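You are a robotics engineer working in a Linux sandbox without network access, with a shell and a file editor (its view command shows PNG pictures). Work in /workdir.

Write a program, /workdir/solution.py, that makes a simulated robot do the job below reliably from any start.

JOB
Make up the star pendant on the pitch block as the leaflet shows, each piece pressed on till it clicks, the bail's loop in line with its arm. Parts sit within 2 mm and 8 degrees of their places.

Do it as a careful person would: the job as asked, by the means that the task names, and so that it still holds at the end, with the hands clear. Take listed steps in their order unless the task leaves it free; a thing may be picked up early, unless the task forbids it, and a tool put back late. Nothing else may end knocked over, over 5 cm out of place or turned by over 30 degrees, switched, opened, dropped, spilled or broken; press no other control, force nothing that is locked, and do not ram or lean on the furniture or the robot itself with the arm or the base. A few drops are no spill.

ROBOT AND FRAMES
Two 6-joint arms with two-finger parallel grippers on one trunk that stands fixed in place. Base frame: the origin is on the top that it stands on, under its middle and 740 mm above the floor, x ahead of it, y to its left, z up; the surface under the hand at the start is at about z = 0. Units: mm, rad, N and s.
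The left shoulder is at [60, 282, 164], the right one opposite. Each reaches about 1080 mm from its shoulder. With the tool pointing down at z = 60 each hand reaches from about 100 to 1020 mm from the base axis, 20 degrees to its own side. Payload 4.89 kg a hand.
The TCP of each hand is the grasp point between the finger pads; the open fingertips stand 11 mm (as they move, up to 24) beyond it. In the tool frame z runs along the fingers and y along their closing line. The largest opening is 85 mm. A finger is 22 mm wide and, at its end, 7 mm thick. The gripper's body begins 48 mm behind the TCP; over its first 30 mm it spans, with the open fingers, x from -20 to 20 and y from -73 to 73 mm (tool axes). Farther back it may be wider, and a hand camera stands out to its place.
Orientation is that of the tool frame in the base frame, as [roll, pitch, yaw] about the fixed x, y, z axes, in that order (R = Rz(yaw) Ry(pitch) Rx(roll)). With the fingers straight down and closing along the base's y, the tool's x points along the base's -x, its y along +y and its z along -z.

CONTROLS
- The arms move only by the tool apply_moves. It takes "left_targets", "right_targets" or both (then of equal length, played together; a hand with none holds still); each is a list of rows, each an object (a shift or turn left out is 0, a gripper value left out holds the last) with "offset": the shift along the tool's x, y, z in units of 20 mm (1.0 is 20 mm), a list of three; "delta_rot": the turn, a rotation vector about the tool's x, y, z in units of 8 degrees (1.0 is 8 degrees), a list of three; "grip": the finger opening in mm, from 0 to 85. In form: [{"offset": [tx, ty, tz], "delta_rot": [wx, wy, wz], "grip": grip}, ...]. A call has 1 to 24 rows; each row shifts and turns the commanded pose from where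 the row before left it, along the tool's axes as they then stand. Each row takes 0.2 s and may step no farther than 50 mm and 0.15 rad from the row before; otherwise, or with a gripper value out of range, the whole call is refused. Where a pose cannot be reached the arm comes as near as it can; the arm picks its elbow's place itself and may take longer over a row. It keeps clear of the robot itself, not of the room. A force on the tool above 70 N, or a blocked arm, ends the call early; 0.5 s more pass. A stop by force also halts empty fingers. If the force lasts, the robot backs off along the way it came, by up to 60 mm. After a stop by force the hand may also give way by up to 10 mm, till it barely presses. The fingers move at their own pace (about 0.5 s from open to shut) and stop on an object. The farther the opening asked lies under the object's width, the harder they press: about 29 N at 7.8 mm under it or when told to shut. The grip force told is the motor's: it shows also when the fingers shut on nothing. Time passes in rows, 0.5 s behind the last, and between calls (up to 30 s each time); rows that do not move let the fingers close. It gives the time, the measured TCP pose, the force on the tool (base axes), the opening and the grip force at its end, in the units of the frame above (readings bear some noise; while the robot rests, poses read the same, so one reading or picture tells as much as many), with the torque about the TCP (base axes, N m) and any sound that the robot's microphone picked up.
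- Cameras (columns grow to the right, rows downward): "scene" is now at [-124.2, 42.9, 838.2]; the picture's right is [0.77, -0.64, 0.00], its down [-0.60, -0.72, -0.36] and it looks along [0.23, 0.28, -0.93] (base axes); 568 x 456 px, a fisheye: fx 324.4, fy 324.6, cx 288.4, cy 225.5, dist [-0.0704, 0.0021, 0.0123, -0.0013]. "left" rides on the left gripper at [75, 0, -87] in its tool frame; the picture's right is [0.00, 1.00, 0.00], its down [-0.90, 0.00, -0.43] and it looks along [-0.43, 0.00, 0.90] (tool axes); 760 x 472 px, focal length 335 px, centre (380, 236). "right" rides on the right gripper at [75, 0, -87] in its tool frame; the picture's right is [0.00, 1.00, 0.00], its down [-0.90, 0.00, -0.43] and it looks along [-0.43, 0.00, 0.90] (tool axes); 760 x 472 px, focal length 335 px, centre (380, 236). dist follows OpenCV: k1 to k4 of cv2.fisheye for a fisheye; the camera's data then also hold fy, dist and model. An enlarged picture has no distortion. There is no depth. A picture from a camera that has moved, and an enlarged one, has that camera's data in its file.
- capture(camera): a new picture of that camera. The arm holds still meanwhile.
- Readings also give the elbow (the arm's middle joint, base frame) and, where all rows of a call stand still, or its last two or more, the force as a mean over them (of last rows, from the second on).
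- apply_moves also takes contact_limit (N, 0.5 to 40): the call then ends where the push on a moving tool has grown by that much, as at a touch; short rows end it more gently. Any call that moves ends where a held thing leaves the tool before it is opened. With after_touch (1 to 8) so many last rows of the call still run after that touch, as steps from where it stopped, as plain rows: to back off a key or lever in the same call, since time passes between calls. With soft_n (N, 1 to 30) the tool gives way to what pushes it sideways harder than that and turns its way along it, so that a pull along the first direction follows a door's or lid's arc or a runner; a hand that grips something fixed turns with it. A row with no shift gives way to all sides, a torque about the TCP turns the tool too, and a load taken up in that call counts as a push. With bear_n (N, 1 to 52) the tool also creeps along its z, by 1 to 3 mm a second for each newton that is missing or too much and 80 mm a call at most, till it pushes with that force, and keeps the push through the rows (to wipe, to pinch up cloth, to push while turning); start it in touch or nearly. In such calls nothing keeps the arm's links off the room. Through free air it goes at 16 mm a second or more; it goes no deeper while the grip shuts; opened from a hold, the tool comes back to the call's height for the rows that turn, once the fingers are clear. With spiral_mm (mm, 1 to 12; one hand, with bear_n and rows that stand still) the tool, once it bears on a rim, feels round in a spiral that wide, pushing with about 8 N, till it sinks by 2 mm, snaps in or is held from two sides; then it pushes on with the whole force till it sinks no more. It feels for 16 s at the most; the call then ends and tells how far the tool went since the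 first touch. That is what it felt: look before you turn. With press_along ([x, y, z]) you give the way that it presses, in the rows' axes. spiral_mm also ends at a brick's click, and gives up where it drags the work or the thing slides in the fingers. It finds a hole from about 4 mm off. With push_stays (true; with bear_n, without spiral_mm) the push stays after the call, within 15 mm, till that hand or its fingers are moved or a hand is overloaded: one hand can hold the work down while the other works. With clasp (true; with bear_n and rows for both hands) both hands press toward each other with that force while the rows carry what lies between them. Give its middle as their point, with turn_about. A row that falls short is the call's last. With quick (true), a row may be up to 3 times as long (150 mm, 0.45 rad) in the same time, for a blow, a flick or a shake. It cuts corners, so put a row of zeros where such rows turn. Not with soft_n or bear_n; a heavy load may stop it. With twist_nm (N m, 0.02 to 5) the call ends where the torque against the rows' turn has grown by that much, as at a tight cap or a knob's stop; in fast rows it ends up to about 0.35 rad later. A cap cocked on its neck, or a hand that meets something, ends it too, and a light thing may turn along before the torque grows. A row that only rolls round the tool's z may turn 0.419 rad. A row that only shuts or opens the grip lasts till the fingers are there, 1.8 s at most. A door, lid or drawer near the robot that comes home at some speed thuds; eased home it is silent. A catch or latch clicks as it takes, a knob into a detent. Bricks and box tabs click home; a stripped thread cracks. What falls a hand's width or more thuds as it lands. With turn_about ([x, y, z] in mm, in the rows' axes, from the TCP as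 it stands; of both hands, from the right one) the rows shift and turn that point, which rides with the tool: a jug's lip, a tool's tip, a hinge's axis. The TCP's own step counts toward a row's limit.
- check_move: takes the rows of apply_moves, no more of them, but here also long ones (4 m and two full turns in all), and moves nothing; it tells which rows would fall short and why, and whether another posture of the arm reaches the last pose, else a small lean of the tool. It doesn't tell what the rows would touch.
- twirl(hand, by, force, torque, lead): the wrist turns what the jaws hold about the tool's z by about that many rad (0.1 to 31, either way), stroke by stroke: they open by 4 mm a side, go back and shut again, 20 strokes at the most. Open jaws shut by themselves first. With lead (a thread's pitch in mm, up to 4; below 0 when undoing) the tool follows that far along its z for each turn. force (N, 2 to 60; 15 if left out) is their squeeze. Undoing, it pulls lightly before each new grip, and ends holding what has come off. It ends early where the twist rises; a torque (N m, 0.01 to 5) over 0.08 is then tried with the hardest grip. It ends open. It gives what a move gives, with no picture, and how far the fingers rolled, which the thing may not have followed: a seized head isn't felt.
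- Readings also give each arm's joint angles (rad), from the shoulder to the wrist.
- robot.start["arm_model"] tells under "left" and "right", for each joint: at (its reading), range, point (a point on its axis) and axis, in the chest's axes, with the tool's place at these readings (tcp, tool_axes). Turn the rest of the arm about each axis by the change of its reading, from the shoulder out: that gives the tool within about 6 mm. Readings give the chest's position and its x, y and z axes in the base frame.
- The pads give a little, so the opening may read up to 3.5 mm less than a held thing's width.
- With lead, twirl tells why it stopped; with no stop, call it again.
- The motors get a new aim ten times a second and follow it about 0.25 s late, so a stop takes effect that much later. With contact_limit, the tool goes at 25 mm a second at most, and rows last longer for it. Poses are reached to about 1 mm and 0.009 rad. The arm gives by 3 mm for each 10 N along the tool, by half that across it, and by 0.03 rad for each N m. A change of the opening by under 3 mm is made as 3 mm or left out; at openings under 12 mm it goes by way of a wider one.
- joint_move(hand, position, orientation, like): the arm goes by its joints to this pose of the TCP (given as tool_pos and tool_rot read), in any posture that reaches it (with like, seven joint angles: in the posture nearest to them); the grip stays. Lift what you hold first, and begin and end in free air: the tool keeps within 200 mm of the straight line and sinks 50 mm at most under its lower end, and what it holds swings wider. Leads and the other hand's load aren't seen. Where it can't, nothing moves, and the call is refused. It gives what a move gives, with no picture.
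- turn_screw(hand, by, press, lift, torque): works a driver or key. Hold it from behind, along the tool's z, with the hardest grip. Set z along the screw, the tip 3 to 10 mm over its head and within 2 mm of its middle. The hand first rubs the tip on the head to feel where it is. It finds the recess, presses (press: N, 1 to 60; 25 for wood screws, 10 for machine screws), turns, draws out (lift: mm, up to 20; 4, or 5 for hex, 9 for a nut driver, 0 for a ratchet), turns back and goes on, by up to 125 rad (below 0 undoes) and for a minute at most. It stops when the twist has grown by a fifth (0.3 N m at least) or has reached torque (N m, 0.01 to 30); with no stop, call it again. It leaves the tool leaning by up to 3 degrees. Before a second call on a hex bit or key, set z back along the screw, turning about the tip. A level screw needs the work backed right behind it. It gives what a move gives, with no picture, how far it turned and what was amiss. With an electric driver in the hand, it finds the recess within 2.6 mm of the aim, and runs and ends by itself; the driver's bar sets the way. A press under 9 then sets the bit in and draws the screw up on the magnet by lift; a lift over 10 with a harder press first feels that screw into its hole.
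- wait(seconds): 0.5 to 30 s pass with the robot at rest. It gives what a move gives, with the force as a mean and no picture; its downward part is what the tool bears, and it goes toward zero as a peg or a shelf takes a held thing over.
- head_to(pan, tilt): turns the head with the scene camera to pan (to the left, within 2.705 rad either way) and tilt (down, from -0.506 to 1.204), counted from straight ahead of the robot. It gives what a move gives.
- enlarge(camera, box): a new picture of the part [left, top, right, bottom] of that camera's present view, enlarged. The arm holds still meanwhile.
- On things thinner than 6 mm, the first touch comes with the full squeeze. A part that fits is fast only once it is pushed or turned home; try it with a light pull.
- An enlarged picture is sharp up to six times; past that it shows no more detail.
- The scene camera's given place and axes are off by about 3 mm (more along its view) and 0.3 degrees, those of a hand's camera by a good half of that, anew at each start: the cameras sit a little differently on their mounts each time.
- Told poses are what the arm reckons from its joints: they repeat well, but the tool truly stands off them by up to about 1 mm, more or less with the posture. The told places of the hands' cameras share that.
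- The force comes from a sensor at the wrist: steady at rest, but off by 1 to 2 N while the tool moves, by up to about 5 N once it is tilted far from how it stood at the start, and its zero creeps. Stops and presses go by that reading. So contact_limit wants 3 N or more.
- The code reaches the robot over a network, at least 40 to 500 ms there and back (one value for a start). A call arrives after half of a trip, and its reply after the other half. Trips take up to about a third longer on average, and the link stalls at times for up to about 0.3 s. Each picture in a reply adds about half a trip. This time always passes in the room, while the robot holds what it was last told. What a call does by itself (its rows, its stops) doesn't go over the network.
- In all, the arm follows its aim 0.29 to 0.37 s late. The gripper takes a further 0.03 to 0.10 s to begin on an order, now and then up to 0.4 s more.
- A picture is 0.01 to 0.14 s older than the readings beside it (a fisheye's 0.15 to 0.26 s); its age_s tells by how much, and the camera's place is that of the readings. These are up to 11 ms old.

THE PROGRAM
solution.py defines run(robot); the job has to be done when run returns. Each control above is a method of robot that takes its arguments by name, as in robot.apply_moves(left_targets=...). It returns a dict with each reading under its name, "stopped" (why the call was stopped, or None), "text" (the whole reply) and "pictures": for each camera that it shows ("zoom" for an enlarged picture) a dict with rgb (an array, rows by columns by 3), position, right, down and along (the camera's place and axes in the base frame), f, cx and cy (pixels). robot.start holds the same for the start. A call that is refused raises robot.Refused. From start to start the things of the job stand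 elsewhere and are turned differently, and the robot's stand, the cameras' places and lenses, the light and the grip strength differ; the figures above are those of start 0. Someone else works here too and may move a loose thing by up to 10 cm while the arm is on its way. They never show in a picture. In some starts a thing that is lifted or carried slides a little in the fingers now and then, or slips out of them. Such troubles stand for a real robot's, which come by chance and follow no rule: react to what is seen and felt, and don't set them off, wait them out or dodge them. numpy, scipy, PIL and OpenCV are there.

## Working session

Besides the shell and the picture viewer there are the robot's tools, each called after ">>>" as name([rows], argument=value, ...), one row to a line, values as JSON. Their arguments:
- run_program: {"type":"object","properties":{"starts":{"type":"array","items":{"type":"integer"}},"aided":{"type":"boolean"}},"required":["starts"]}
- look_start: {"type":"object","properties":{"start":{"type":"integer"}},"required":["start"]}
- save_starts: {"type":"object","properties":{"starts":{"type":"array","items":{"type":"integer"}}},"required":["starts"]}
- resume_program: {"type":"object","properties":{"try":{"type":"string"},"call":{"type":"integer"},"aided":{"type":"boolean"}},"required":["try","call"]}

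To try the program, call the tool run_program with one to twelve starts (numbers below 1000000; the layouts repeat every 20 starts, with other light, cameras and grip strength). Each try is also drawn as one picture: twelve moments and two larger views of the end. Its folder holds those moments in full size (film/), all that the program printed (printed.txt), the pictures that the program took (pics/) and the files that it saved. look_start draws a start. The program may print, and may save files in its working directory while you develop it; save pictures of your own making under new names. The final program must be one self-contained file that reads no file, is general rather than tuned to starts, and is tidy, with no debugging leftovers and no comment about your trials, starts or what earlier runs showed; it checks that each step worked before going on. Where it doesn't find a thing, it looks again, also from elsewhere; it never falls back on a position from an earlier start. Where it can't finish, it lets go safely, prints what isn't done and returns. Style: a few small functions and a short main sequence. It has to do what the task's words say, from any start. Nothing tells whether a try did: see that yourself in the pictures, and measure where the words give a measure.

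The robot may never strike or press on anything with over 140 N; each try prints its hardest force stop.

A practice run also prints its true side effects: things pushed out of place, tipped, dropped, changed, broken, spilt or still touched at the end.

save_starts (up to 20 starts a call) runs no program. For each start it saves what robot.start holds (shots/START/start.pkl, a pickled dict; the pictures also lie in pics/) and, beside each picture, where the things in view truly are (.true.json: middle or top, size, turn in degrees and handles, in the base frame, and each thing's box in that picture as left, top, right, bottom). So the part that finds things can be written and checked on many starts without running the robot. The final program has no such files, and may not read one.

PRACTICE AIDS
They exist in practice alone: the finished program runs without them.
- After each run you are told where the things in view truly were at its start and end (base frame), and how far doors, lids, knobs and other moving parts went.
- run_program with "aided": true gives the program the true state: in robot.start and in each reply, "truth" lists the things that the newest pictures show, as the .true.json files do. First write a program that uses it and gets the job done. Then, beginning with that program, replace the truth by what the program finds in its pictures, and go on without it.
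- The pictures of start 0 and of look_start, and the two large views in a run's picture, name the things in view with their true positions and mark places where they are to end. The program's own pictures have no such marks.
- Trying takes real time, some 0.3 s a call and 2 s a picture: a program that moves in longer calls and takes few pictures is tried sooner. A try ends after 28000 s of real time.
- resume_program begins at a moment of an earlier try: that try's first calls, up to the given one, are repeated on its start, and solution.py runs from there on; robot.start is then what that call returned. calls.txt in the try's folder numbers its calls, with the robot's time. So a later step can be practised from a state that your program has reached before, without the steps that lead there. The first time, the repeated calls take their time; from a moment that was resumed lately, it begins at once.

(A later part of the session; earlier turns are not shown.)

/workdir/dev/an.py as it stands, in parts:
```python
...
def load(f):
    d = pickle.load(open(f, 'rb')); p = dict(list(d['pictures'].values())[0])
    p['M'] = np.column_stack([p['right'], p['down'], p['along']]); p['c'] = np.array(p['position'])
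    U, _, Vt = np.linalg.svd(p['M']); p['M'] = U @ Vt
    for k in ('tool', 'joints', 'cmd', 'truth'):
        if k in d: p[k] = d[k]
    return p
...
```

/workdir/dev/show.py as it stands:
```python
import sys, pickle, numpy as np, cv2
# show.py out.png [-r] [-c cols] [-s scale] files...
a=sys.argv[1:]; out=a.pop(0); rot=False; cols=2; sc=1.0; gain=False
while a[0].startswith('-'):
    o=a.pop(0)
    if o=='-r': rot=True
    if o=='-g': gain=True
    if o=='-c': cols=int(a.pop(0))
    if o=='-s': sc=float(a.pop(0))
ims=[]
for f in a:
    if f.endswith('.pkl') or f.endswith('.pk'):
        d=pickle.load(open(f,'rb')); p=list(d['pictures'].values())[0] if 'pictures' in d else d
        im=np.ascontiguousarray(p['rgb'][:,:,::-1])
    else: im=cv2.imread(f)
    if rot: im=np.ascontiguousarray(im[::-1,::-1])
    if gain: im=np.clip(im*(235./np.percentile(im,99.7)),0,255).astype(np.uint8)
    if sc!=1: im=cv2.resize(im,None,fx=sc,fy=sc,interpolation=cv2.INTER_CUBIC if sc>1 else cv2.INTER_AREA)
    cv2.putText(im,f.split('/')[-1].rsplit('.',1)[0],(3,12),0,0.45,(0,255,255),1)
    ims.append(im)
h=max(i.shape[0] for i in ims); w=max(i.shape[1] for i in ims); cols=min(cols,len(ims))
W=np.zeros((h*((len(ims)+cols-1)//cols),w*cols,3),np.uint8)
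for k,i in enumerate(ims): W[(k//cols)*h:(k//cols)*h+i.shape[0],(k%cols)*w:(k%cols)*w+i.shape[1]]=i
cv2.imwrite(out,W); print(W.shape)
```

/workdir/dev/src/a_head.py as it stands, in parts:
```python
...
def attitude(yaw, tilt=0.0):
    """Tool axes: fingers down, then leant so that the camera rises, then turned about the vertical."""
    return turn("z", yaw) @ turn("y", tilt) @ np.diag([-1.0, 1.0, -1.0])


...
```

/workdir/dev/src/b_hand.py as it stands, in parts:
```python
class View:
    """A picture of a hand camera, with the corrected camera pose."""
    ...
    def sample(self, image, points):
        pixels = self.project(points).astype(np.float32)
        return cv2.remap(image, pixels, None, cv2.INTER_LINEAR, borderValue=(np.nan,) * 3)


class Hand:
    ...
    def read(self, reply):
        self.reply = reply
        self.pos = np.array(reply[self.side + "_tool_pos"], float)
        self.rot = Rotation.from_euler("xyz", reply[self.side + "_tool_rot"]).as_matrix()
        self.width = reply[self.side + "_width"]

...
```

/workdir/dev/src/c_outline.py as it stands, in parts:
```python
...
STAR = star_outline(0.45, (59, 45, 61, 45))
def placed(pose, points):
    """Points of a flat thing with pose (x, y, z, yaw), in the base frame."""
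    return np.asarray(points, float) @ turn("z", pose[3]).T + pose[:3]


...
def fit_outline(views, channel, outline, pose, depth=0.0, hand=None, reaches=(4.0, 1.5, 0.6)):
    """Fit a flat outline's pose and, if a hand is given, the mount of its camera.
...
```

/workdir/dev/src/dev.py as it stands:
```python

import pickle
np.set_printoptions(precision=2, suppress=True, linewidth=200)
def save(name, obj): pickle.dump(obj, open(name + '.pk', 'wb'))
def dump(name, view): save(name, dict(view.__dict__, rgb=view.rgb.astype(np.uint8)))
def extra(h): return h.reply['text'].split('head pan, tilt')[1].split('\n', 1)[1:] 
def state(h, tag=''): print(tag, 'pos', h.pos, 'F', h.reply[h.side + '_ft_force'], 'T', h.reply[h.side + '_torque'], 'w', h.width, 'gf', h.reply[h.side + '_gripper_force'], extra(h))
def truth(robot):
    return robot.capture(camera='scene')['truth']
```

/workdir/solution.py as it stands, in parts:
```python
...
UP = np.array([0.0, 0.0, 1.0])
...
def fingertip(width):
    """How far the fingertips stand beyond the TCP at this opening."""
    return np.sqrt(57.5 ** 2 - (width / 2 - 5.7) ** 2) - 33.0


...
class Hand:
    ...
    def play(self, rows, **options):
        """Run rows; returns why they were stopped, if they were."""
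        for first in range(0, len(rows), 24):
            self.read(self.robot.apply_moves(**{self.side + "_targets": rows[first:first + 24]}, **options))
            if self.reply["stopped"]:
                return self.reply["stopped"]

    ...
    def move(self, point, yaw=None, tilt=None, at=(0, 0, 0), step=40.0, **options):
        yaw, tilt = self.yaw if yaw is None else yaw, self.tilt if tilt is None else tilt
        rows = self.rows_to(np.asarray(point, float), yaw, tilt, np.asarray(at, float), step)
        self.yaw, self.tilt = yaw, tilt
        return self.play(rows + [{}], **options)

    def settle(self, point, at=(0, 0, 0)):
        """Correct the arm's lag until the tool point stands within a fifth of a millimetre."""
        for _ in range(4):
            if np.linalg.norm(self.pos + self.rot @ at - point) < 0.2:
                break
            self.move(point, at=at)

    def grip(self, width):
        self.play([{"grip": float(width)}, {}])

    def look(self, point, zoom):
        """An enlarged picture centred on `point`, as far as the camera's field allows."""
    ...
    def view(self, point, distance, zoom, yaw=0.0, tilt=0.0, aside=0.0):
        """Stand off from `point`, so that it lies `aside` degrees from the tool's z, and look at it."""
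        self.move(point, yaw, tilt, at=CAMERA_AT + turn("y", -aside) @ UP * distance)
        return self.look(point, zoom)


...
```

View /workdir/pics/a.png

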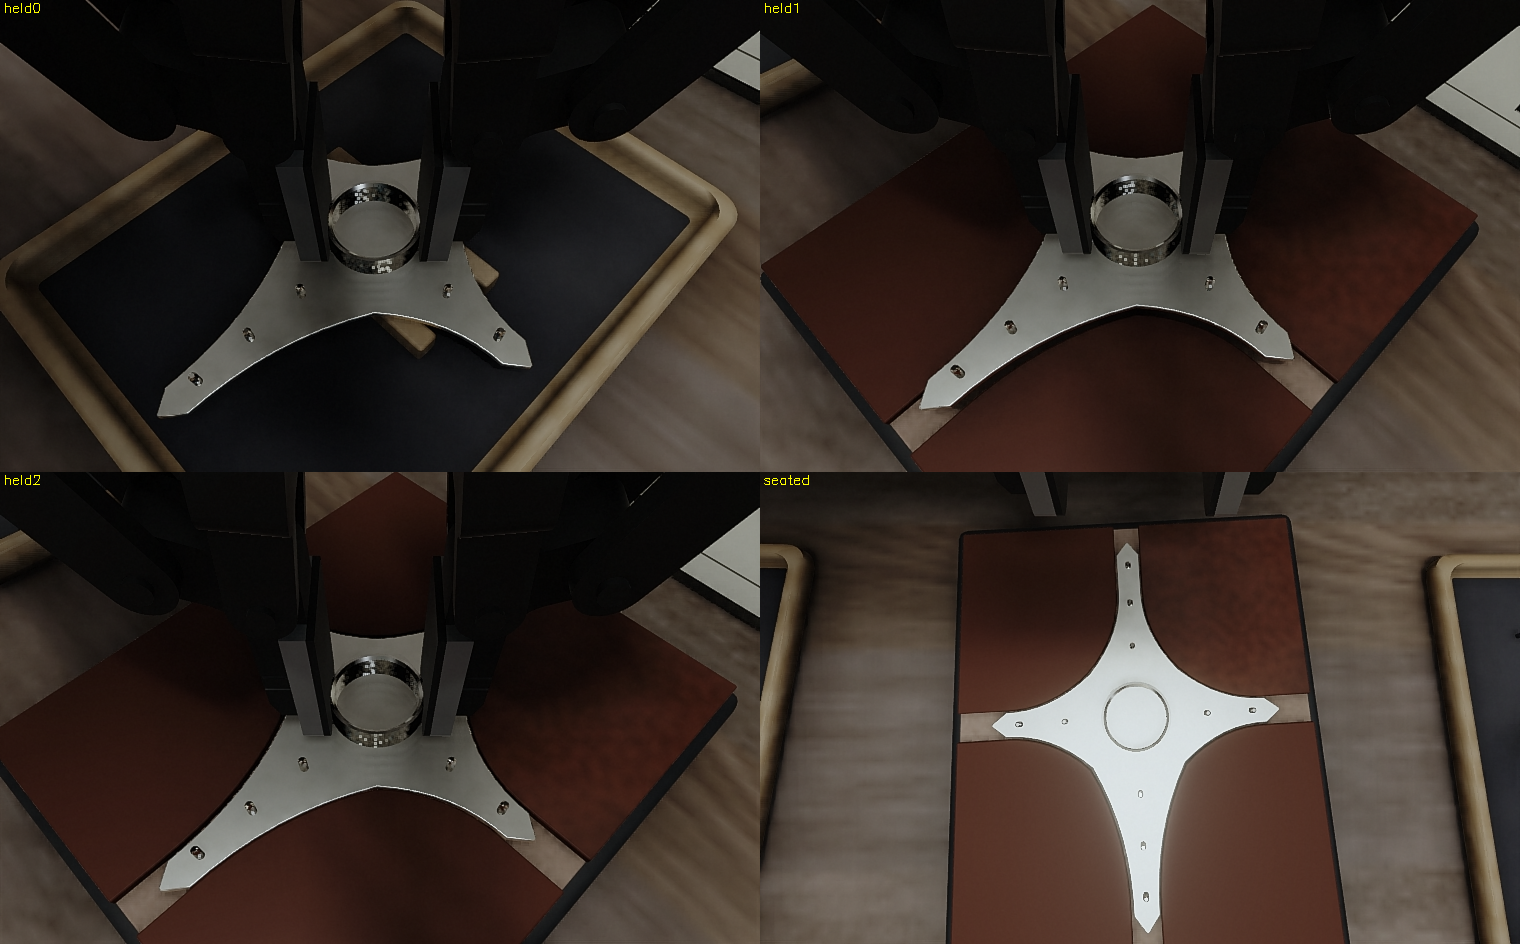

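View /workdir/pics/b.png

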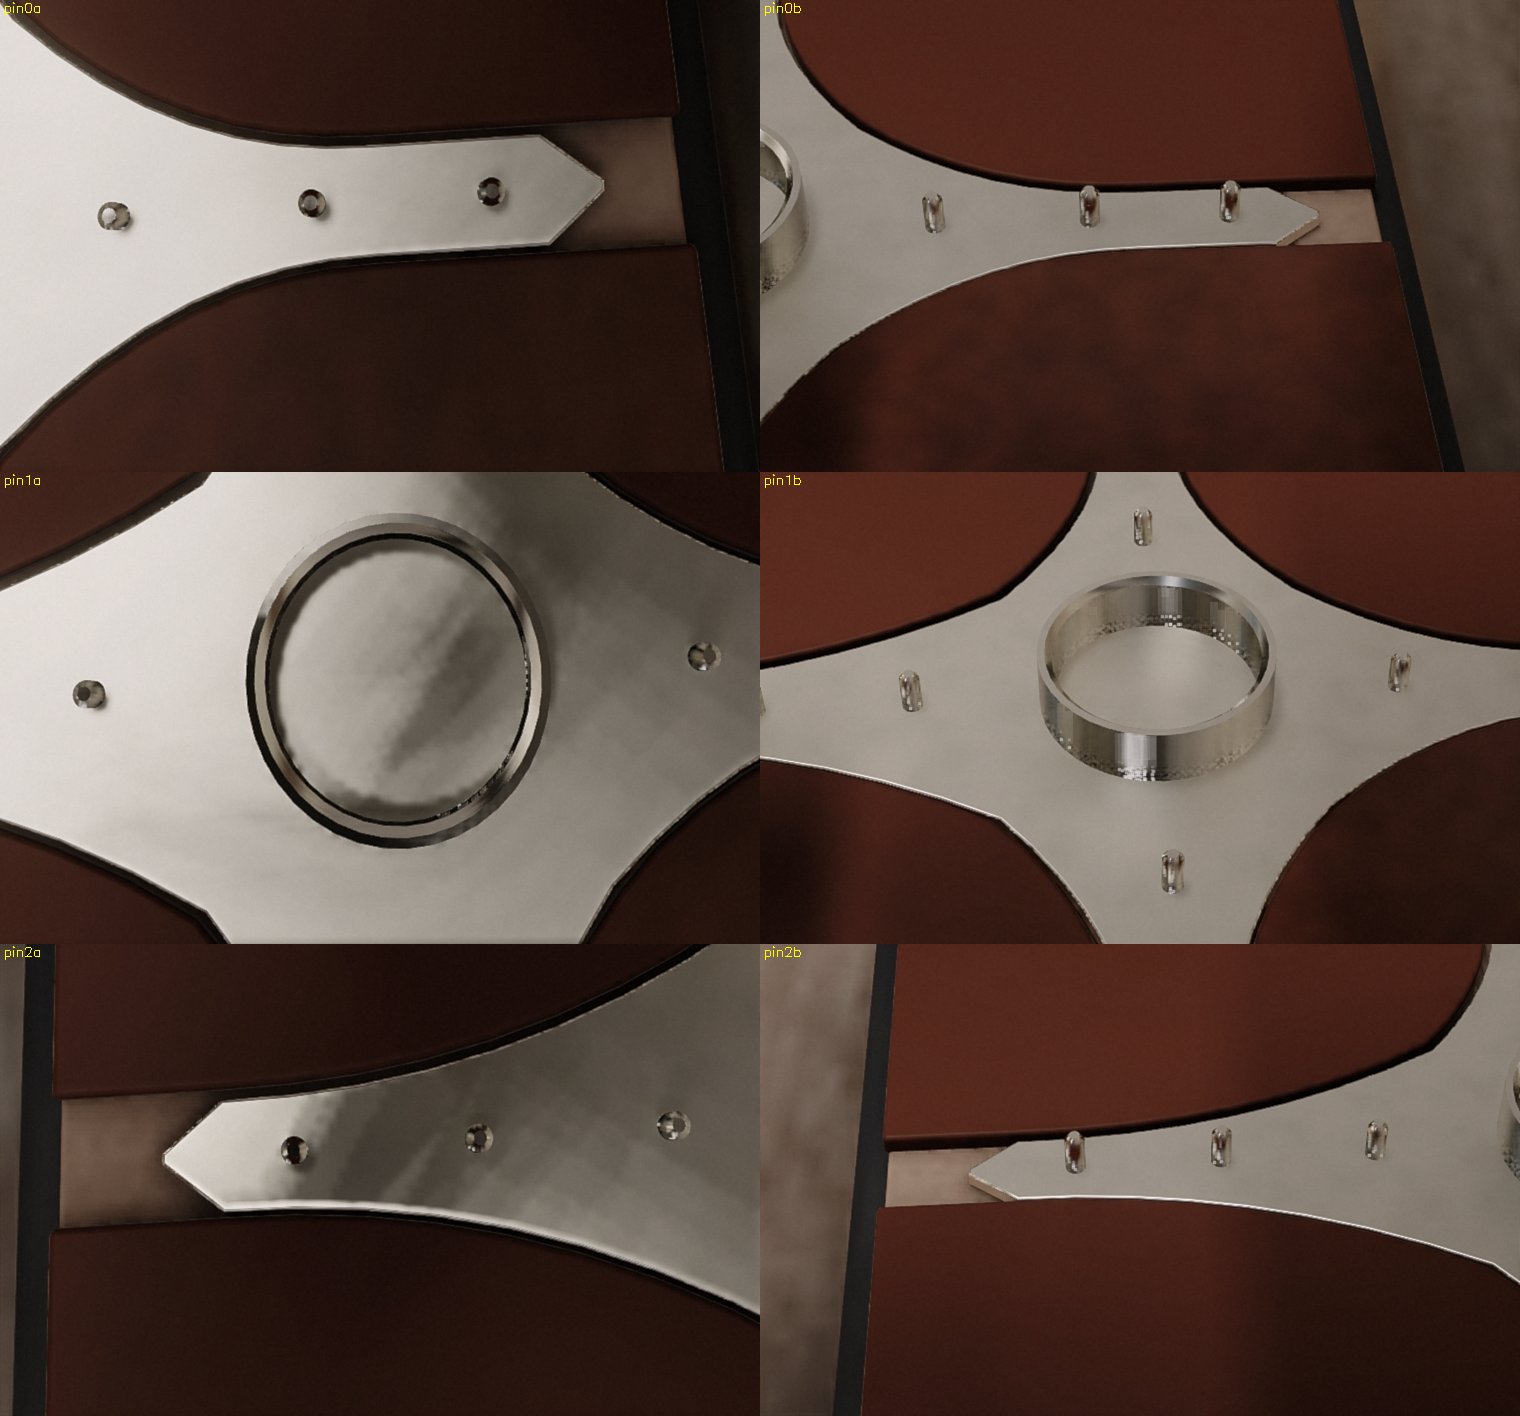

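```bash
cd /workdir/dev; cat > lib.py <<'E'
import glob, pickle, sys
src=''.join(open(f).read() for f in sorted(glob.glob('/workdir/dev/src/[a-y]_*.py')))
exec(compile(src,'src','exec'))
np.set_printoptions(precision=2, suppress=True, linewidth=200)
def ld(f): return pickle.load(open(f,'rb'))
def lv(f):
    v=View.__new__(View); v.__dict__.update(ld(f)); v.rgb=v.rgb.astype(np.float32); return v
def wr(name,im,s=1):
    im=np.nan_to_num(im)
    if im.ndim==2: im=np.dstack([im]*3)
    im=np.clip(im,0,255).astype(np.uint8)[:,:,::-1]
    if s!=1: im=cv2.resize(im,None,fx=s,fy=s,interpolation=cv2.INTER_CUBIC if s>1 else cv2.INTER_AREA)
    cv2.imwrite('/workdir/pics/'+name,im)
def tile(ims,cols):
    ims=[np.dstack([i]*3) if i.ndim==2 else i for i in ims]
    h=max(i.shape[0] for i in ims); w=max(i.shape[1] for i in ims); cols=min(cols,len(ims))
    W=np.zeros((h*((len(ims)+cols-1)//cols),w*cols,3),np.float32)
    for k,i in enumerate(ims): W[(k//cols)*h:(k//cols)*h+i.shape[0],(k%cols)*w:(k%cols)*w+i.shape[1]]=np.nan_to_num(i)
    return W
E
cat > t1.py <<'E'
from lib import *
R='../runs/009_start0/'
st=ld(R+'state.pk'); b=st['bR']
views=[lv(R+f'pin{k}{c}.pk') for k in range(5) for c in 'ab']
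s,q=fit_outline(views,brightness,STAR,b+[0,0,.5,0],reaches=(.6,.3)); print(b,s,q)
ims=[]
for k,ps in enumerate([[(0,25),(0,41),(0,55.5)],[(0,-25),(0,25)],[(0,-25),(0,-41),(0,-56)],[(25,0),(41,0)],[(-25,0),(-41,0)]]):
    v=views[2*k]
    sk,q=fit_outline([v],brightness,STAR,s,reaches=(.4,.3)); print(k,sk-s,q)
    for p in ps:
        g=np.arange(-2.5,2.51,.025); X,Y=np.meshgrid(g,-g)
        P=placed(s,np.dstack([X+p[0],Y+p[1],0*X+3]))
        im=np.nan_to_num(v.sample(v.rgb,P)).copy()*1.3
        cv2.circle(im,(100,100),44,(0,255,0),1); cv2.drawMarker(im,(100,100),(0,255,0),0,9)
        cv2.putText(im,str(p),(2,12),0,.4,(255,255,0),1)
        ims.append(im)
wr('a.png',tile(ims,6))
E
python t1.py
```

```text
[313.88 141.54  23.75 -86.86] [313.83 141.4   24.2  -86.97] 0.1573943661971831
0 [-0.13 -0.06 -0.01  0.1 ] 0.29225352112676056
1 [-0.09 -0.16 -1.2  -0.42] 0.19718309859154928
2 [ 0.06  0.13 -0.    0.17] 0.28169014084507044
3 [ 0.13  0.93 -0.    0.25] 0.2007042253521127
4 [ 0.22 -0.41 -0.   -0.06] 0.2007042253521127
```

View /workdir/pics/a.png

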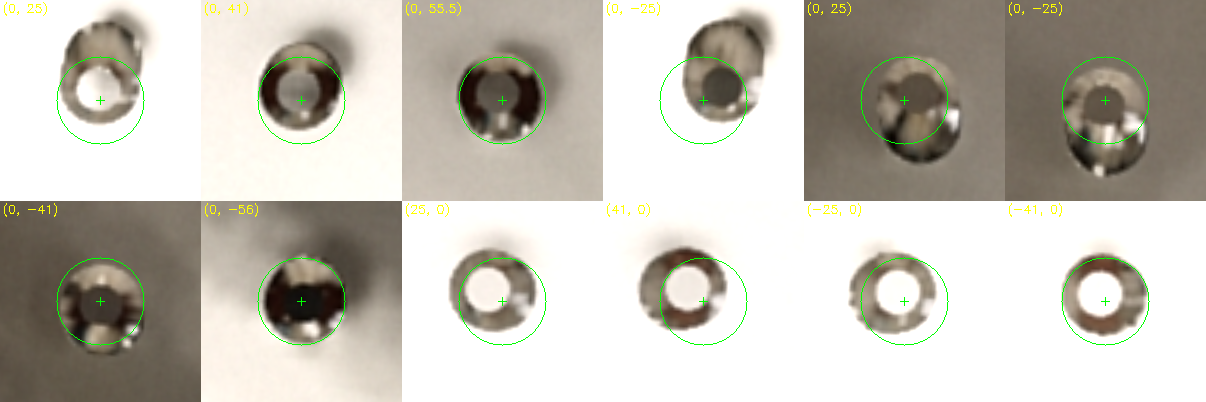

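```bash
cd /workdir/dev; R=../runs/007_start0; python show.py ../pics/a.png -r -s 0.66 -c 3 $R/{moon,ball,bail}_top.pkl $R/{moon,ball,bail}_side.pkl $R/{garn,amet,ballt}_top.pkl $R/{garn,amet,ballt}_side.pkl; python - <<'E'
import pickle
d=pickle.load(open('../runs/004_start0/midz.pkl','rb'))
d=pickle.load(open('../runs/004_start0/topz.pkl','rb'))
for t in d['truth']: print(t)
print(d['text'][:600])
E
```

```text
(1248, 1506, 3)
{'name': 'pitch block', 'centre': [312.0, 141.0, 12.0], 'size': [134.0, 156.0, 24.0], 'yaw': -87.0, 'tilt': 0, 'foot_top_z': [0.0, 24.0]}
{'name': 'big silver star', 'centre': [303.0, 343.0, 17.0], 'size': [102.0, 132.0, 8.0], 'yaw': -91.0, 'tilt': 0, 'foot_top_z': [13.0, 21.0]}
{'name': 'amethyst', 'centre': [267.0, -126.0, 15.0], 'size': [21.0, 21.0, 17.0], 'yaw': 76.0, 'tilt': 0, 'foot_top_z': [6.0, 23.0]}
{'name': 'garnet setting', 'centre': [303.0, -12.0, 12.0], 'size': [12.0, 12.0, 12.0], 'yaw': -90.0, 'tilt': 0, 'foot_top_z': [6.0, 18.0]}
{'name': 'garnet setting', 'centre': [207.0, 31.0, 6.0], 'size': [12.0, 12.0, 12.0], 'yaw': -179.0, 'tilt': 0, 'foot_top_z': [0.0, 12.0]}
{'name': 'turquoise setting', 'centre': [349.0, -80.0, 12.0], 'size': [12.0, 12.0, 12.0], 'yaw': -174.0, 'tilt': 0, 'foot_top_z': [6.0, 18.0]}
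{'name': 'turquoise setting', 'centre': [303.0, -138.0, 12.0], 'size': [12.0, 12.0, 12.0], 'yaw': -90.0, 'tilt': 0, 'foot_top_z': [6.0, 18.0]}
{'name': 'moonstone setting', 'centre': [210.0, -65.0, 5.0], 'size': [10.0, 10.0, 12.0], 'yaw': -147.0, 'tilt': 90, 'foot_top_z': [0.0, 10.0]}
{'name': 'drilled silver ball', 'centre': [218.0, -121.0, 4.0], 'size': [10.0, 10.0, 9.0], 'yaw': -137.0, 'tilt': 0, 'foot_top_z': [0.0, 9.0]}
{'name': 'drilled silver ball', 'centre': [384.0, -114.0, 4.0], 'size': [10.0, 10.0, 9.0], 'yaw': 116.0, 'tilt': 0, 'foot_top_z': [0.0, 9.0]}
{'name': 'drilled silver ball', 'centre': [385.0, -72.0, 4.0], 'size': [10.0, 10.0, 9.0], 'yaw': -29.0, 'tilt': 0, 'foot_top_z': [0.0, 9.0]}
{'name': 'drilled silver ball', 'centre': [303.0, -96.0, 10.0], 'size': [10.0, 10.0, 9.0], 'yaw': -25.0, 'tilt': 0, 'foot_top_z': [6.0, 15.0]}
{'name': 'bail', 'centre': [292.0, -65.0, 9.0], 'size': [8.0, 15.0, 20.0], 'yaw': -121.0, 'tilt': 101, 'foot_top_z': [3.0, 16.0]}
{'name': 'stone tray', 'centre': [303.0, -75.0, 7.0], 'size': [190.0, 150.0, 13.0], 'yaw': -90.0, 'tilt': 0, 'foot_top_z': [0.0, 13.0]}
{'name': 'leaflet', 'centre': [535.0, 170.0, 133.0], 'size': [420.0, 193.0, 265.0], 'yaw': -89.0, 'tilt': 0, 'foot_top_z': [0.0, 265.0]}
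{'name': 'plate tray', 'centre': [304.0, 343.0, 7.0], 'size': [130.0, 160.0, 13.0], 'yaw': -91.0, 'tilt': 0, 'foot_top_z': [0.0, 13.0]}
2.00 times; it has an f, cx and cy of its own
```

View /workdir/pics/a.png

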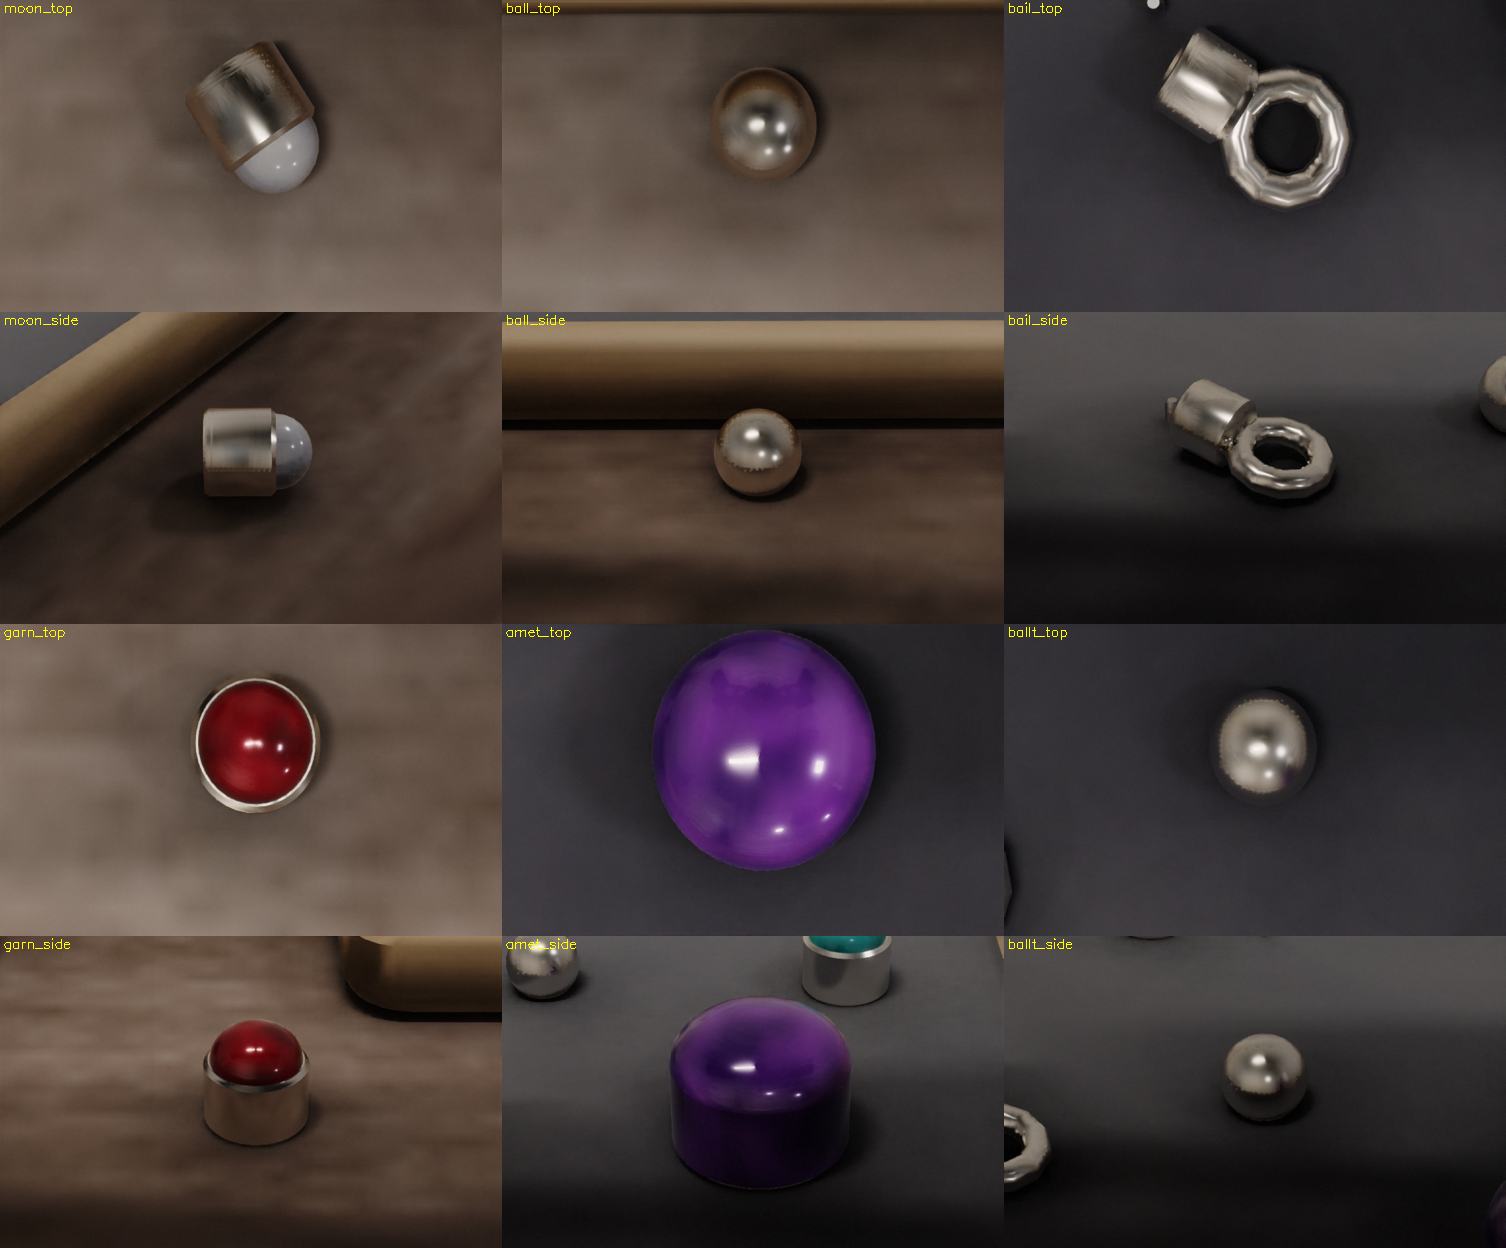

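```bash
cd /workdir/dev; cat > build.sh <<'E'
#!/bin/bash
cd /workdir/dev; cat src/[a-y]_*.py src/dev.py "$@" > ../solution.py; python -m py_compile ../solution.py
E
chmod +x build.sh
cat > e6.py <<'E'
def run(robot):
    R = Hand(robot, 'right'); R.mount = np.array([1.18,-3.43,-1.99,-0.45,-0.03,0.05])
    s = np.array([313.83, 141.4, 24.2, -86.97])
    print([k for k in robot.start])
    p = np.array([207., 31, 0]); at = np.array([0, 0, fingertip(12) + 1.5])
    R.grip(22)
    R.move(p + UP * 60, 90, at=at); R.move(p + UP * 3, at=at, step=15); R.settle(p + UP * 3, at); R.move(p, at=at, step=1); state(R)
    R.grip(5); state(R); R.grip(22); R.move(p + UP * 20, at=at, step=10); R.move(p + UP * 20, 0, at=at)
    R.move(p + UP * 3, at=at, step=15); R.settle(p + UP * 3, at); R.move(p, at=at, step=1); state(R)
    R.grip(0); state(R); dump('g0', R.look(p, 5))
    R.move(p + UP * 60, at=at, step=20)
    pin = placed(s, [0, -25, 0]); print('pin', pin)
    R.move(pin + UP * 30, 3, at=at)
    for k, d in enumerate([(2.5, 0), (1.8, 0), (1.2, 0), (0, 1.8), (0, -1.8), (-1.8, 0), (-1.2, 0), (0, 0)]):
        q = pin + [*d, 0]
        R.move(q + UP * 6, at=at, step=6); R.settle(q + UP * 6, at); a = R.pos + R.rot @ at - pin
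        if k == 7: dump('g1', R.look(pin, 5))
        st = R.move(q - UP * 2, at=at, step=0.5, contact_limit=3)
        R.play([{}] * 3)
        print(d, a, R.pos + R.rot @ at - pin, R.reply['right_ft_force'], bool(st), extra(R))
        if k < 7: R.move(R.pos + UP * 5, step=3)
    for f in (4, 8, 12, 16, 20, 25, 30):
        R.play([{}] * 4, bear_n=f); print(f, R.pos + R.rot @ at - pin, R.reply['right_ft_force'], extra(R), {k: v for k, v in R.reply.items() if 'sound' in k})
    print(R.reply['text']); print(list(R.reply))
    dump('g2', R.look(pin, 5))
    R.move(R.pos + UP * 2, step=1); R.play([{}] * 3); print('pull', R.pos + R.rot @ at - pin, R.reply['right_ft_force'])
    R.grip(20); R.move(R.pos + UP * 30); dump('g3', R.view(pin, 150, 5, 0, -20, 25))
E
./build.sh e6.py
```

```text
(no output)
```

>>> resume_program(try="009_start0", call=81, aided=true)

```text
start 0: the program ran to its end; ended at 275 s after 96 calls; force stops 0; side effects: none; picture: runs/010_start0/film.png
truly, at the start (base frame, mm): pitch block middle [312.0, 141.0, 12.0], turned -87.0 degrees; big silver star middle [303.0, 343.0, 17.0], turned -91.0 degrees; amethyst middle [267.0, -126.0, 15.0], turned 76.0 degrees; drilled silver ball middle [384.0, -114.0, 4.0], turned 116.0 degrees; drilled silver ball middle [385.0, -72.0, 4.0], turned -29.0 degrees; leaflet middle [535.0, 170.0, 133.0], turned -89.0 degrees; stone tray middle [303.0, -75.0, 7.0], turned -90.0 degrees
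truly, at the end (base frame, mm): pitch block middle [312.0, 142.0, 12.0], turned -87.0 degrees; big silver star middle [313.0, 142.0, 26.0], turned -87.0 degrees; amethyst middle [267.0, -126.0, 15.0], turned 76.0 degrees; garnet setting middle [303.0, -12.0, 12.0], turned -90.0 degrees; garnet setting middle [289.0, 140.0, 30.0], turned -175.0 degrees; turquoise setting middle [349.0, -80.0, 12.0], turned -174.0 degrees; plate tray middle [304.0, 343.0, 7.0], turned -91.0 degrees; stone tray middle [303.0, -75.0, 7.0], turned -90.0 degrees; leaflet middle [535.0, 170.0, 133.0], turned -89.0 degrees
pos [207.1  31.2  26.3] F [0.2, -0.3, 0.0] T [0.05, 0.01, -0.01] w 22.4 gf 0.0 []
 pos [207.1  31.2  26.2] F [0.5, -0.1, 0.1] T [0.02, 0.04, -0.01] w 12.0 gf 28.8 []
pin [288.86 140.08  24.2 ]
(2.5, 0) [ 2.93 -0.53  6.  ] [ 2.54 -0.12  3.6 ] [0.1, 0.0, 0.2] True []
(1.8, 0) [1.9  0.21 6.2 ] [1.94 0.18 2.9 ] [0.7, -0.4, -0.6] True []
(1.2, 0) [0.74 0.18 6.2 ] [0.94 0.38 0.6 ] [0.3, -0.4, 0.2] True []
(0, 1.8) [-0.27  2.66  6.5 ] [-0.08  2.43  3.9 ] [0.2, 0.0, 0.2] True []
(0, -1.8) [ 0.24 -1.97  6.8 ] [ 0.15 -1.24  3.7 ] [0.6, -0.1, -0.1] True []
(-1.8, 0) [-2.05  0.46  6.1 ] [-1.74  0.43  3.7 ] [0.3, -0.7, -0.3] True []
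(-1.2, 0) [-0.75  0.16  5.9 ] [-0.38  0.13  3.2 ] [0.5, -0.3, -0.3] True []
(0, 0) [-0.66 -0.07  5.3 ] [ 0.28 -0.29  2.6 ] [1.4, 0.1, -0.4] True []
4 [0.58 0.21 0.6 ] [0.1, -1.2, 6.6] [] {}
8 [0.53 0.17 0.6 ] [1.1, 0.1, 7.3] [] {}
12 [0.43 0.27 0.5 ] [0.9, -0.6, 11.8] [] {}
16 [ 0.53  0.27 -0.6 ] [0.9, -1.9, 14.7] ['heard: snap'] {}
20 [ 0.53  0.07 -2.  ] [-0.4, -2.8, 18.6] [] {}
25 [ 0.57  0.12 -2.2 ] [-1.6, -4.7, 26.7] [] {}
30 [ 0.57  0.12 -2.3 ] [-2.2, -6.2, 31.5] [] {}
time_s: 265.5
left_tool_pos: [399.5, 329.5, 420.8]
left_tool_rot: [-3.141, 0.0, -3.136]
left_ft_force: [-0.2, -0.1, -0.3]
left_mean force: [-0.3, -0.07, -0.16]
left_torque: [0.06, -0.04, 0.0]
left_width: 32.8
left_gripper_force: 0.2
left_joint angles: [-0.131, -0.37, 0.0, 1.677, 1.307, 1.571, -0.126]
left_elbow: [-91.9, 392.9, 559.9]
right_tool_pos: [289.5, 140.0, 47.9]
right_tool_rot: [3.134, -0.002, -3.088]
right_ft_force: [-2.2, -6.2, 31.5]
right_mean force: [-1.85, -5.56, 29.59]
right_torque: [-0.13, 0.26, 0.0]
right_width: 12.0
right_gripper_force: 28.8
right_joint angles: [0.956, 0.466, 0.0, 1.812, 2.281, 1.566, 0.902]
right_elbow: [163.9, -260.0, 544.0]
right joints allow a turn about the tool's z of: [2.094, -3.84]
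chest position: [0.1, 0.0, 164.1]
chest axes: [[1.0, 0.0, 0.0003], [0.0, 1.0, 0.0001], [-0.0003, -0.0001, 1.0]]
head pan, tilt: [0.876, 1.201]
['stopped', 'text', 'time_s', 'left_tool_pos', 'left_tool_rot', 'left_ft_force', 'left_mean force', 'left_torque', 'left_width', 'left_gripper_force', 'left_joint angles', 'left_elbow', 'right_tool_pos', 'right_tool_rot', 'right_ft_force', 'right_mean force', 'right_torque', 'right_width', 'right_gripper_force', 'right_joint angles', 'right_elbow', "right joints allow a turn about the tool's z of", 'chest position', 'chest axes', 'head pan, tilt', 'truth', 'pictures']
pull [ 0.57  0.22 -2.3 ] [-0.8, -3.9, 24.5]
```

```bash
cd /workdir/dev; R=../runs/010_start0; python show.py ../pics/a.png -r -s 0.6 -c 2 $R/g{0,1,2,3}.pk
cat > e7.py <<'E'
def run(robot):
    R = Hand(robot, 'right')
    R.move([290, 140, 100], 3)
    p0 = R.pos.copy(); rot = attitude(3); cmd = np.zeros(3)
    def go(*ds, tag='', quiet=False, **o):
        nonlocal cmd
        rows = [{'offset': list(rot.T @ np.array(d, float) / 20)} for d in ds]
        cmd = cmd + np.sum(ds, 0)
        R.play(rows, **o)
        if not quiet: print(tag, 'cmd', cmd, 'err', R.pos - p0 - cmd, 'rot', Rotation.from_matrix(R.rot @ rot.T).as_rotvec(degrees=True))
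    Z = (0, 0, 0)
    for k in range(3): go(Z, tag='rest')
    for d in [(.3, 0, 0)] * 5 + [(-.3, 0, 0)] * 6 + [(0, .3, 0)] * 5 + [(0, -.3, 0)] * 6: go(d, Z, tag='step')
    for k in range(3):
        go((0, 0, 6), Z, tag='up'); go((0, 0, -6), Z, tag='down'); go(Z, tag='rest')
    for k in range(3):
        go((4, 4, 6), Z, quiet=True); go((-4, -4, -6), Z, tag='diag')
    for k in range(3):
        go((0, 0, 6), Z, quiet=True); go(*[(0, 0, -.5)] * 12, Z, tag='slow')
    for k in range(6): go((0, 0, -1), Z, tag='1mm')
    R.read(robot.wait(seconds=3)); print(R.pos - p0 - cmd)
    print(robot.check_move(right_targets=[{'offset': [0, 0, 1]}]))
E
./build.sh e7.py
```

```text
(566, 912, 3)
```

>>> resume_program(try="009_start0", call=81)

```text
start 0: the program ran to its end; ended at 203 s after 55 calls; force stops 0; side effects: none; picture: runs/011_start0/film.png
truly, at the start (base frame, mm): pitch block middle [312.0, 141.0, 12.0], turned -87.0 degrees; big silver star middle [303.0, 343.0, 17.0], turned -91.0 degrees; amethyst middle [267.0, -126.0, 15.0], turned 76.0 degrees; drilled silver ball middle [384.0, -114.0, 4.0], turned 116.0 degrees; drilled silver ball middle [385.0, -72.0, 4.0], turned -29.0 degrees; leaflet middle [535.0, 170.0, 133.0], turned -89.0 degrees; stone tray middle [303.0, -75.0, 7.0], turned -90.0 degrees
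truly, at the end (base frame, mm): pitch block middle [312.0, 141.0, 12.0], turned -87.0 degrees; big silver star middle [313.0, 141.0, 26.0], turned -87.0 degrees; amethyst middle [267.0, -126.0, 15.0], turned 76.0 degrees; garnet setting middle [303.0, -12.0, 12.0], turned -90.0 degrees; garnet setting middle [207.0, 31.0, 6.0], turned -179.0 degrees; turquoise setting middle [349.0, -80.0, 12.0], turned -174.0 degrees; turquoise setting middle [303.0, -138.0, 12.0], turned -90.0 degrees; drilled silver ball middle [384.0, -114.0, 4.0], turned 116.0 degrees; drilled silver ball middle [385.0, -72.0, 4.0], turned -29.0 degrees; drilled silver ball middle [303.0, -96.0, 10.0], turned -25.0 degrees; bail middle [292.0, -65.0, 9.0], turned -121.0 degrees; plate tray middle [304.0, 343.0, 7.0], turned -91.0 degrees; stone tray middle [303.0, -75.0, 7.0], turned -90.0 degrees; leaflet middle [535.0, 170.0, 133.0], turned -89.0 degrees
0.11  0.07]
step cmd [-0.  0.  0.] err [ 0.7 -0.2  0.2] rot [-0.1   0.11  0.07]
step cmd [-0.3  0.   0. ] err [0.3 0.  0.2] rot [-0.1   0.11  0.07]
step cmd [-0.3  0.3  0. ] err [ 0.3 -0.3  0.2] rot [-0.1   0.11  0.07]
step cmd [-0.3  0.6  0. ] err [ 0.3 -0.6  0.2] rot [-0.1   0.11  0.07]
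step cmd [-0.3  0.9  0. ] err [0.3 0.  0. ] rot [-0.1   0.11  0.07]
step cmd [-0.3  1.2  0. ] err [ 0.3 -0.3  0. ] rot [-0.1   0.11  0.07]
step cmd [-0.3  1.5  0. ] err [ 0.3 -0.6  0. ] rot [-0.1   0.11  0.07]
step cmd [-0.3  1.2  0. ] err [ 0.3 -0.3  0. ] rot [-0.1   0.11  0.07]
step cmd [-0.3  0.9  0. ] err [0.3 0.  0. ] rot [-0.1   0.11  0.07]
step cmd [-0.3  0.6  0. ] err [0.3 0.3 0. ] rot [-0.1   0.11  0.07]
step cmd [-0.3  0.3  0. ] err [0.3 0.6 0. ] rot [-0.1   0.11  0.07]
step cmd [-0.3 -0.   0. ] err [-0.4  0.   0. ] rot [-0.1   0.11  0.07]
step cmd [-0.3 -0.3  0. ] err [ 0.1 -0.1 -0.1] rot [-0.1   0.11  0.07]
up cmd [-0.3 -0.3  6. ] err [ 0.1 -0.2 -0.1] rot [-0.1   0.11  0.07]
down cmd [-0.3 -0.3  0. ] err [ 0.1  0.2 -0.1] rot [-0.1   0.11  0.07]
rest cmd [-0.3 -0.3  0. ] err [ 0.1  0.1 -0.2] rot [-0.1   0.11  0.07]
up cmd [-0.3 -0.3  6. ] err [-0.1  0.  -0.1] rot [-0.1   0.11  0.07]
down cmd [-0.3 -0.3  0. ] err [ 0.2  0.2 -0.2] rot [-0.1   0.11  0.07]
rest cmd [-0.3 -0.3  0. ] err [ 0.2  0.2 -0.3] rot [-0.1   0.11  0.07]
up cmd [-0.3 -0.3  6. ] err [-0.2 -0.1 -0.1] rot [-0.1   0.11  0.07]
down cmd [-0.3 -0.3  0. ] err [0.1 0.2 0. ] rot [-0.1   0.11  0.07]
rest cmd [-0.3 -0.3  0. ] err [-0.   0.1  0. ] rot [-0.1   0.11  0.07]
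diag cmd [-0.3 -0.3  0. ] err [ 0.1  0.1 -0.3] rot [-0.1   0.11  0.07]
diag cmd [-0.3 -0.3  0. ] err [ 0.2 -0.4  0.3] rot [-0.1   0.11  0.07]
diag cmd [-0.3 -0.3  0. ] err [0.8 0.2 0.5] rot [-0.1   0.11  0.07]
slow cmd [-0.3 -0.3  0. ] err [ 0.8  0.  -0.2] rot [-0.1   0.11  0.07]
slow cmd [-0.3 -0.3  0. ] err [0.7 0.3 0.1] rot [-0.1   0.11  0.07]
slow cmd [-0.3 -0.3  0. ] err [ 0.6  0.4 -0.2] rot [-0.1   0.11  0.07]
1mm cmd [-0.3 -0.3 -1. ] err [ 0.7  0.2 -0.3] rot [-0.1   0.11  0.07]
1mm cmd [-0.3 -0.3 -2. ] err [ 0.7  0.1 -0.6] rot [-0.1   0.11  0.07]
1mm cmd [-0.3 -0.3 -3. ] err [ 0.7  0.3 -0.4] rot [-0.1   0.11  0.07]
1mm cmd [-0.3 -0.3 -4. ] err [ 0.6  0.2 -0.5] rot [-0.1   0.11  0.07]
1mm cmd [-0.3 -0.3 -5. ] err [ 0.8  0.3 -0.4] rot [-0.1   0.11  0.07]
1mm cmd [-0.3 -0.3 -6. ] err [ 0.4 -0.2  0. ] rot [-0.1   0.11  0.07]
[ 0.4 -0.2  0. ]
{'stopped': None, 'text': 'every row is in reach', 'every row is in reach': '', 'pictures': {}}
```

View /workdir/pics/a.png

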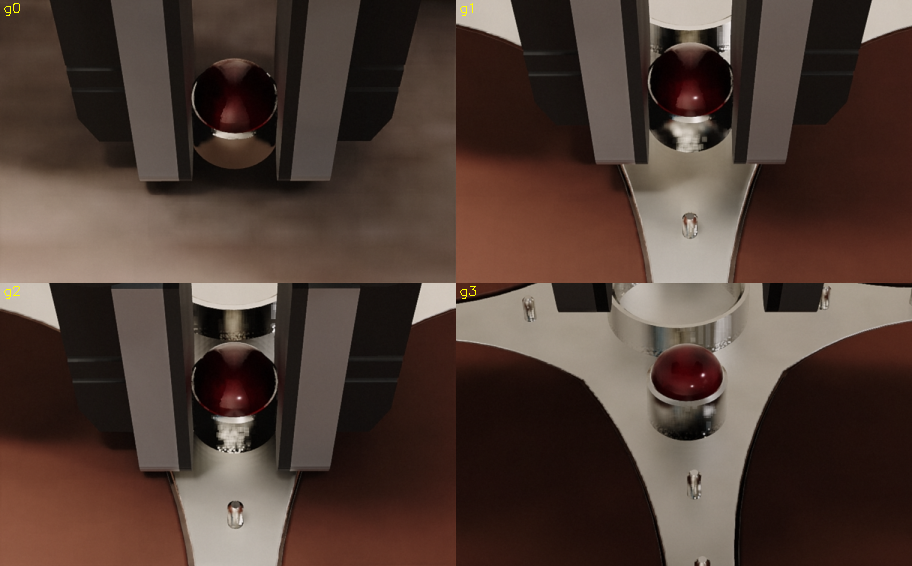

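```bash
cd /workdir/dev; head -14 ../runs/011_start0/printed.txt
cat > e7.py <<'E'
def run(robot):
    R = Hand(robot, 'right')
    pin = np.array([288.86, 140.08, 24.2])
    R.move([290, 140, 60], 3)
    p0 = R.pos.copy(); rot = attitude(3); cmd = np.zeros(3); log = []
    def go(*ds, tag='', quiet=False, **o):
        nonlocal cmd
        rows = [{'offset': list(rot.T @ np.array(d, float) / 20)} for d in ds]
        cmd = cmd + np.sum(ds, 0)
        R.play(rows, **o)
        if not quiet:
            pic = robot.enlarge(camera='right', box=[285, 140, 475, 258])['pictures']['zoom']
            log.append((tag, cmd.copy(), R.pos.copy(), R.rot.copy(), pic, R.reply['right_joint angles']))
    Z = (0, 0, 0)
    for k in range(2): go(Z, tag='rest')
    for d in [(.3, 0, 0)] * 5 + [(-.3, 0, 0)] * 5 + [(0, .3, 0)] * 5 + [(0, -.3, 0)] * 5: go(d, Z, tag='step')
    for k in range(3):
        go((0, 0, 6), Z, quiet=True); go((0, 0, -6), Z, tag='down')
    for k in range(4):
        go((4, 4, 6), Z, quiet=True); go((-4, -4, -6), Z, tag='diag')
    for k in range(3):
        go((-20, 20, 20), Z, quiet=True); go((20, -20, -20), Z, tag='far'); go(Z, Z, tag='rest')
    save('log', log)
E
./build.sh e7.py
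```

```text
rest cmd [0. 0. 0.] err [ 0.  -0.2  0. ] rot [-0.1   0.11  0.07]
rest cmd [0. 0. 0.] err [ 0.  -0.2  0. ] rot [-0.1   0.11  0.07]
rest cmd [0. 0. 0.] err [ 0.  -0.2  0. ] rot [-0.1   0.11  0.07]
step cmd [0.3 0.  0. ] err [-0.3 -0.2  0. ] rot [-0.1   0.11  0.07]
step cmd [0.6 0.  0. ] err [0.1 0.2 0.1] rot [-0.1   0.11  0.07]
step cmd [0.9 0.  0. ] err [-0.2  0.2  0.1] rot [-0.1   0.11  0.07]
step cmd [1.2 0.  0. ] err [-0.5  0.2  0.1] rot [-0.1   0.11  0.07]
step cmd [1.5 0.  0. ] err [0.  0.2 0.2] rot [-0.1   0.11  0.07]
step cmd [1.2 0.  0. ] err [0.3 0.2 0.2] rot [-0.1   0.11  0.07]
step cmd [0.9 0.  0. ] err [0.6 0.2 0.2] rot [-0.1   0.11  0.07]
step cmd [0.6 0.  0. ] err [ 0.1 -0.2  0.2] rot [-0.1   0.11  0.07]
step cmd [0.3 0.  0. ] err [ 0.4 -0.2  0.2] rot [-0.1   0.11  0.07]
step cmd [-0.  0.  0.] err [ 0.7 -0.2  0.2] rot [-0.1   0.11  0.07]
step cmd [-0.3  0.   0. ] err [0.3 0.  0.2] rot [-0.1   0.11  0.07]
```

>>> resume_program(try="009_start0", call=81)

```text
start 0: the program ran to its end; ended at 195 s after 81 calls; force stops 0; side effects: none; picture: runs/012_start0/film.png
truly, at the start (base frame, mm): pitch block middle [312.0, 141.0, 12.0], turned -87.0 degrees; big silver star middle [303.0, 343.0, 17.0], turned -91.0 degrees; amethyst middle [267.0, -126.0, 15.0], turned 76.0 degrees; drilled silver ball middle [384.0, -114.0, 4.0], turned 116.0 degrees; drilled silver ball middle [385.0, -72.0, 4.0], turned -29.0 degrees; leaflet middle [535.0, 170.0, 133.0], turned -89.0 degrees; stone tray middle [303.0, -75.0, 7.0], turned -90.0 degrees
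truly, at the end (base frame, mm): pitch block middle [312.0, 141.0, 12.0], turned -87.0 degrees; big silver star middle [313.0, 141.0, 26.0], turned -87.0 degrees; amethyst middle [267.0, -126.0, 15.0], turned 76.0 degrees; garnet setting middle [303.0, -12.0, 12.0], turned -90.0 degrees; garnet setting middle [207.0, 31.0, 6.0], turned -179.0 degrees; turquoise setting middle [349.0, -80.0, 12.0], turned -174.0 degrees; turquoise setting middle [303.0, -138.0, 12.0], turned -90.0 degrees; drilled silver ball middle [384.0, -114.0, 4.0], turned 116.0 degrees; drilled silver ball middle [385.0, -72.0, 4.0], turned -29.0 degrees; drilled silver ball middle [303.0, -96.0, 10.0], turned -25.0 degrees; bail middle [292.0, -65.0, 9.0], turned -121.0 degrees; plate tray middle [304.0, 343.0, 7.0], turned -91.0 degrees; stone tray middle [303.0, -75.0, 7.0], turned -90.0 degrees; leaflet middle [535.0, 170.0, 133.0], turned -89.0 degrees
```

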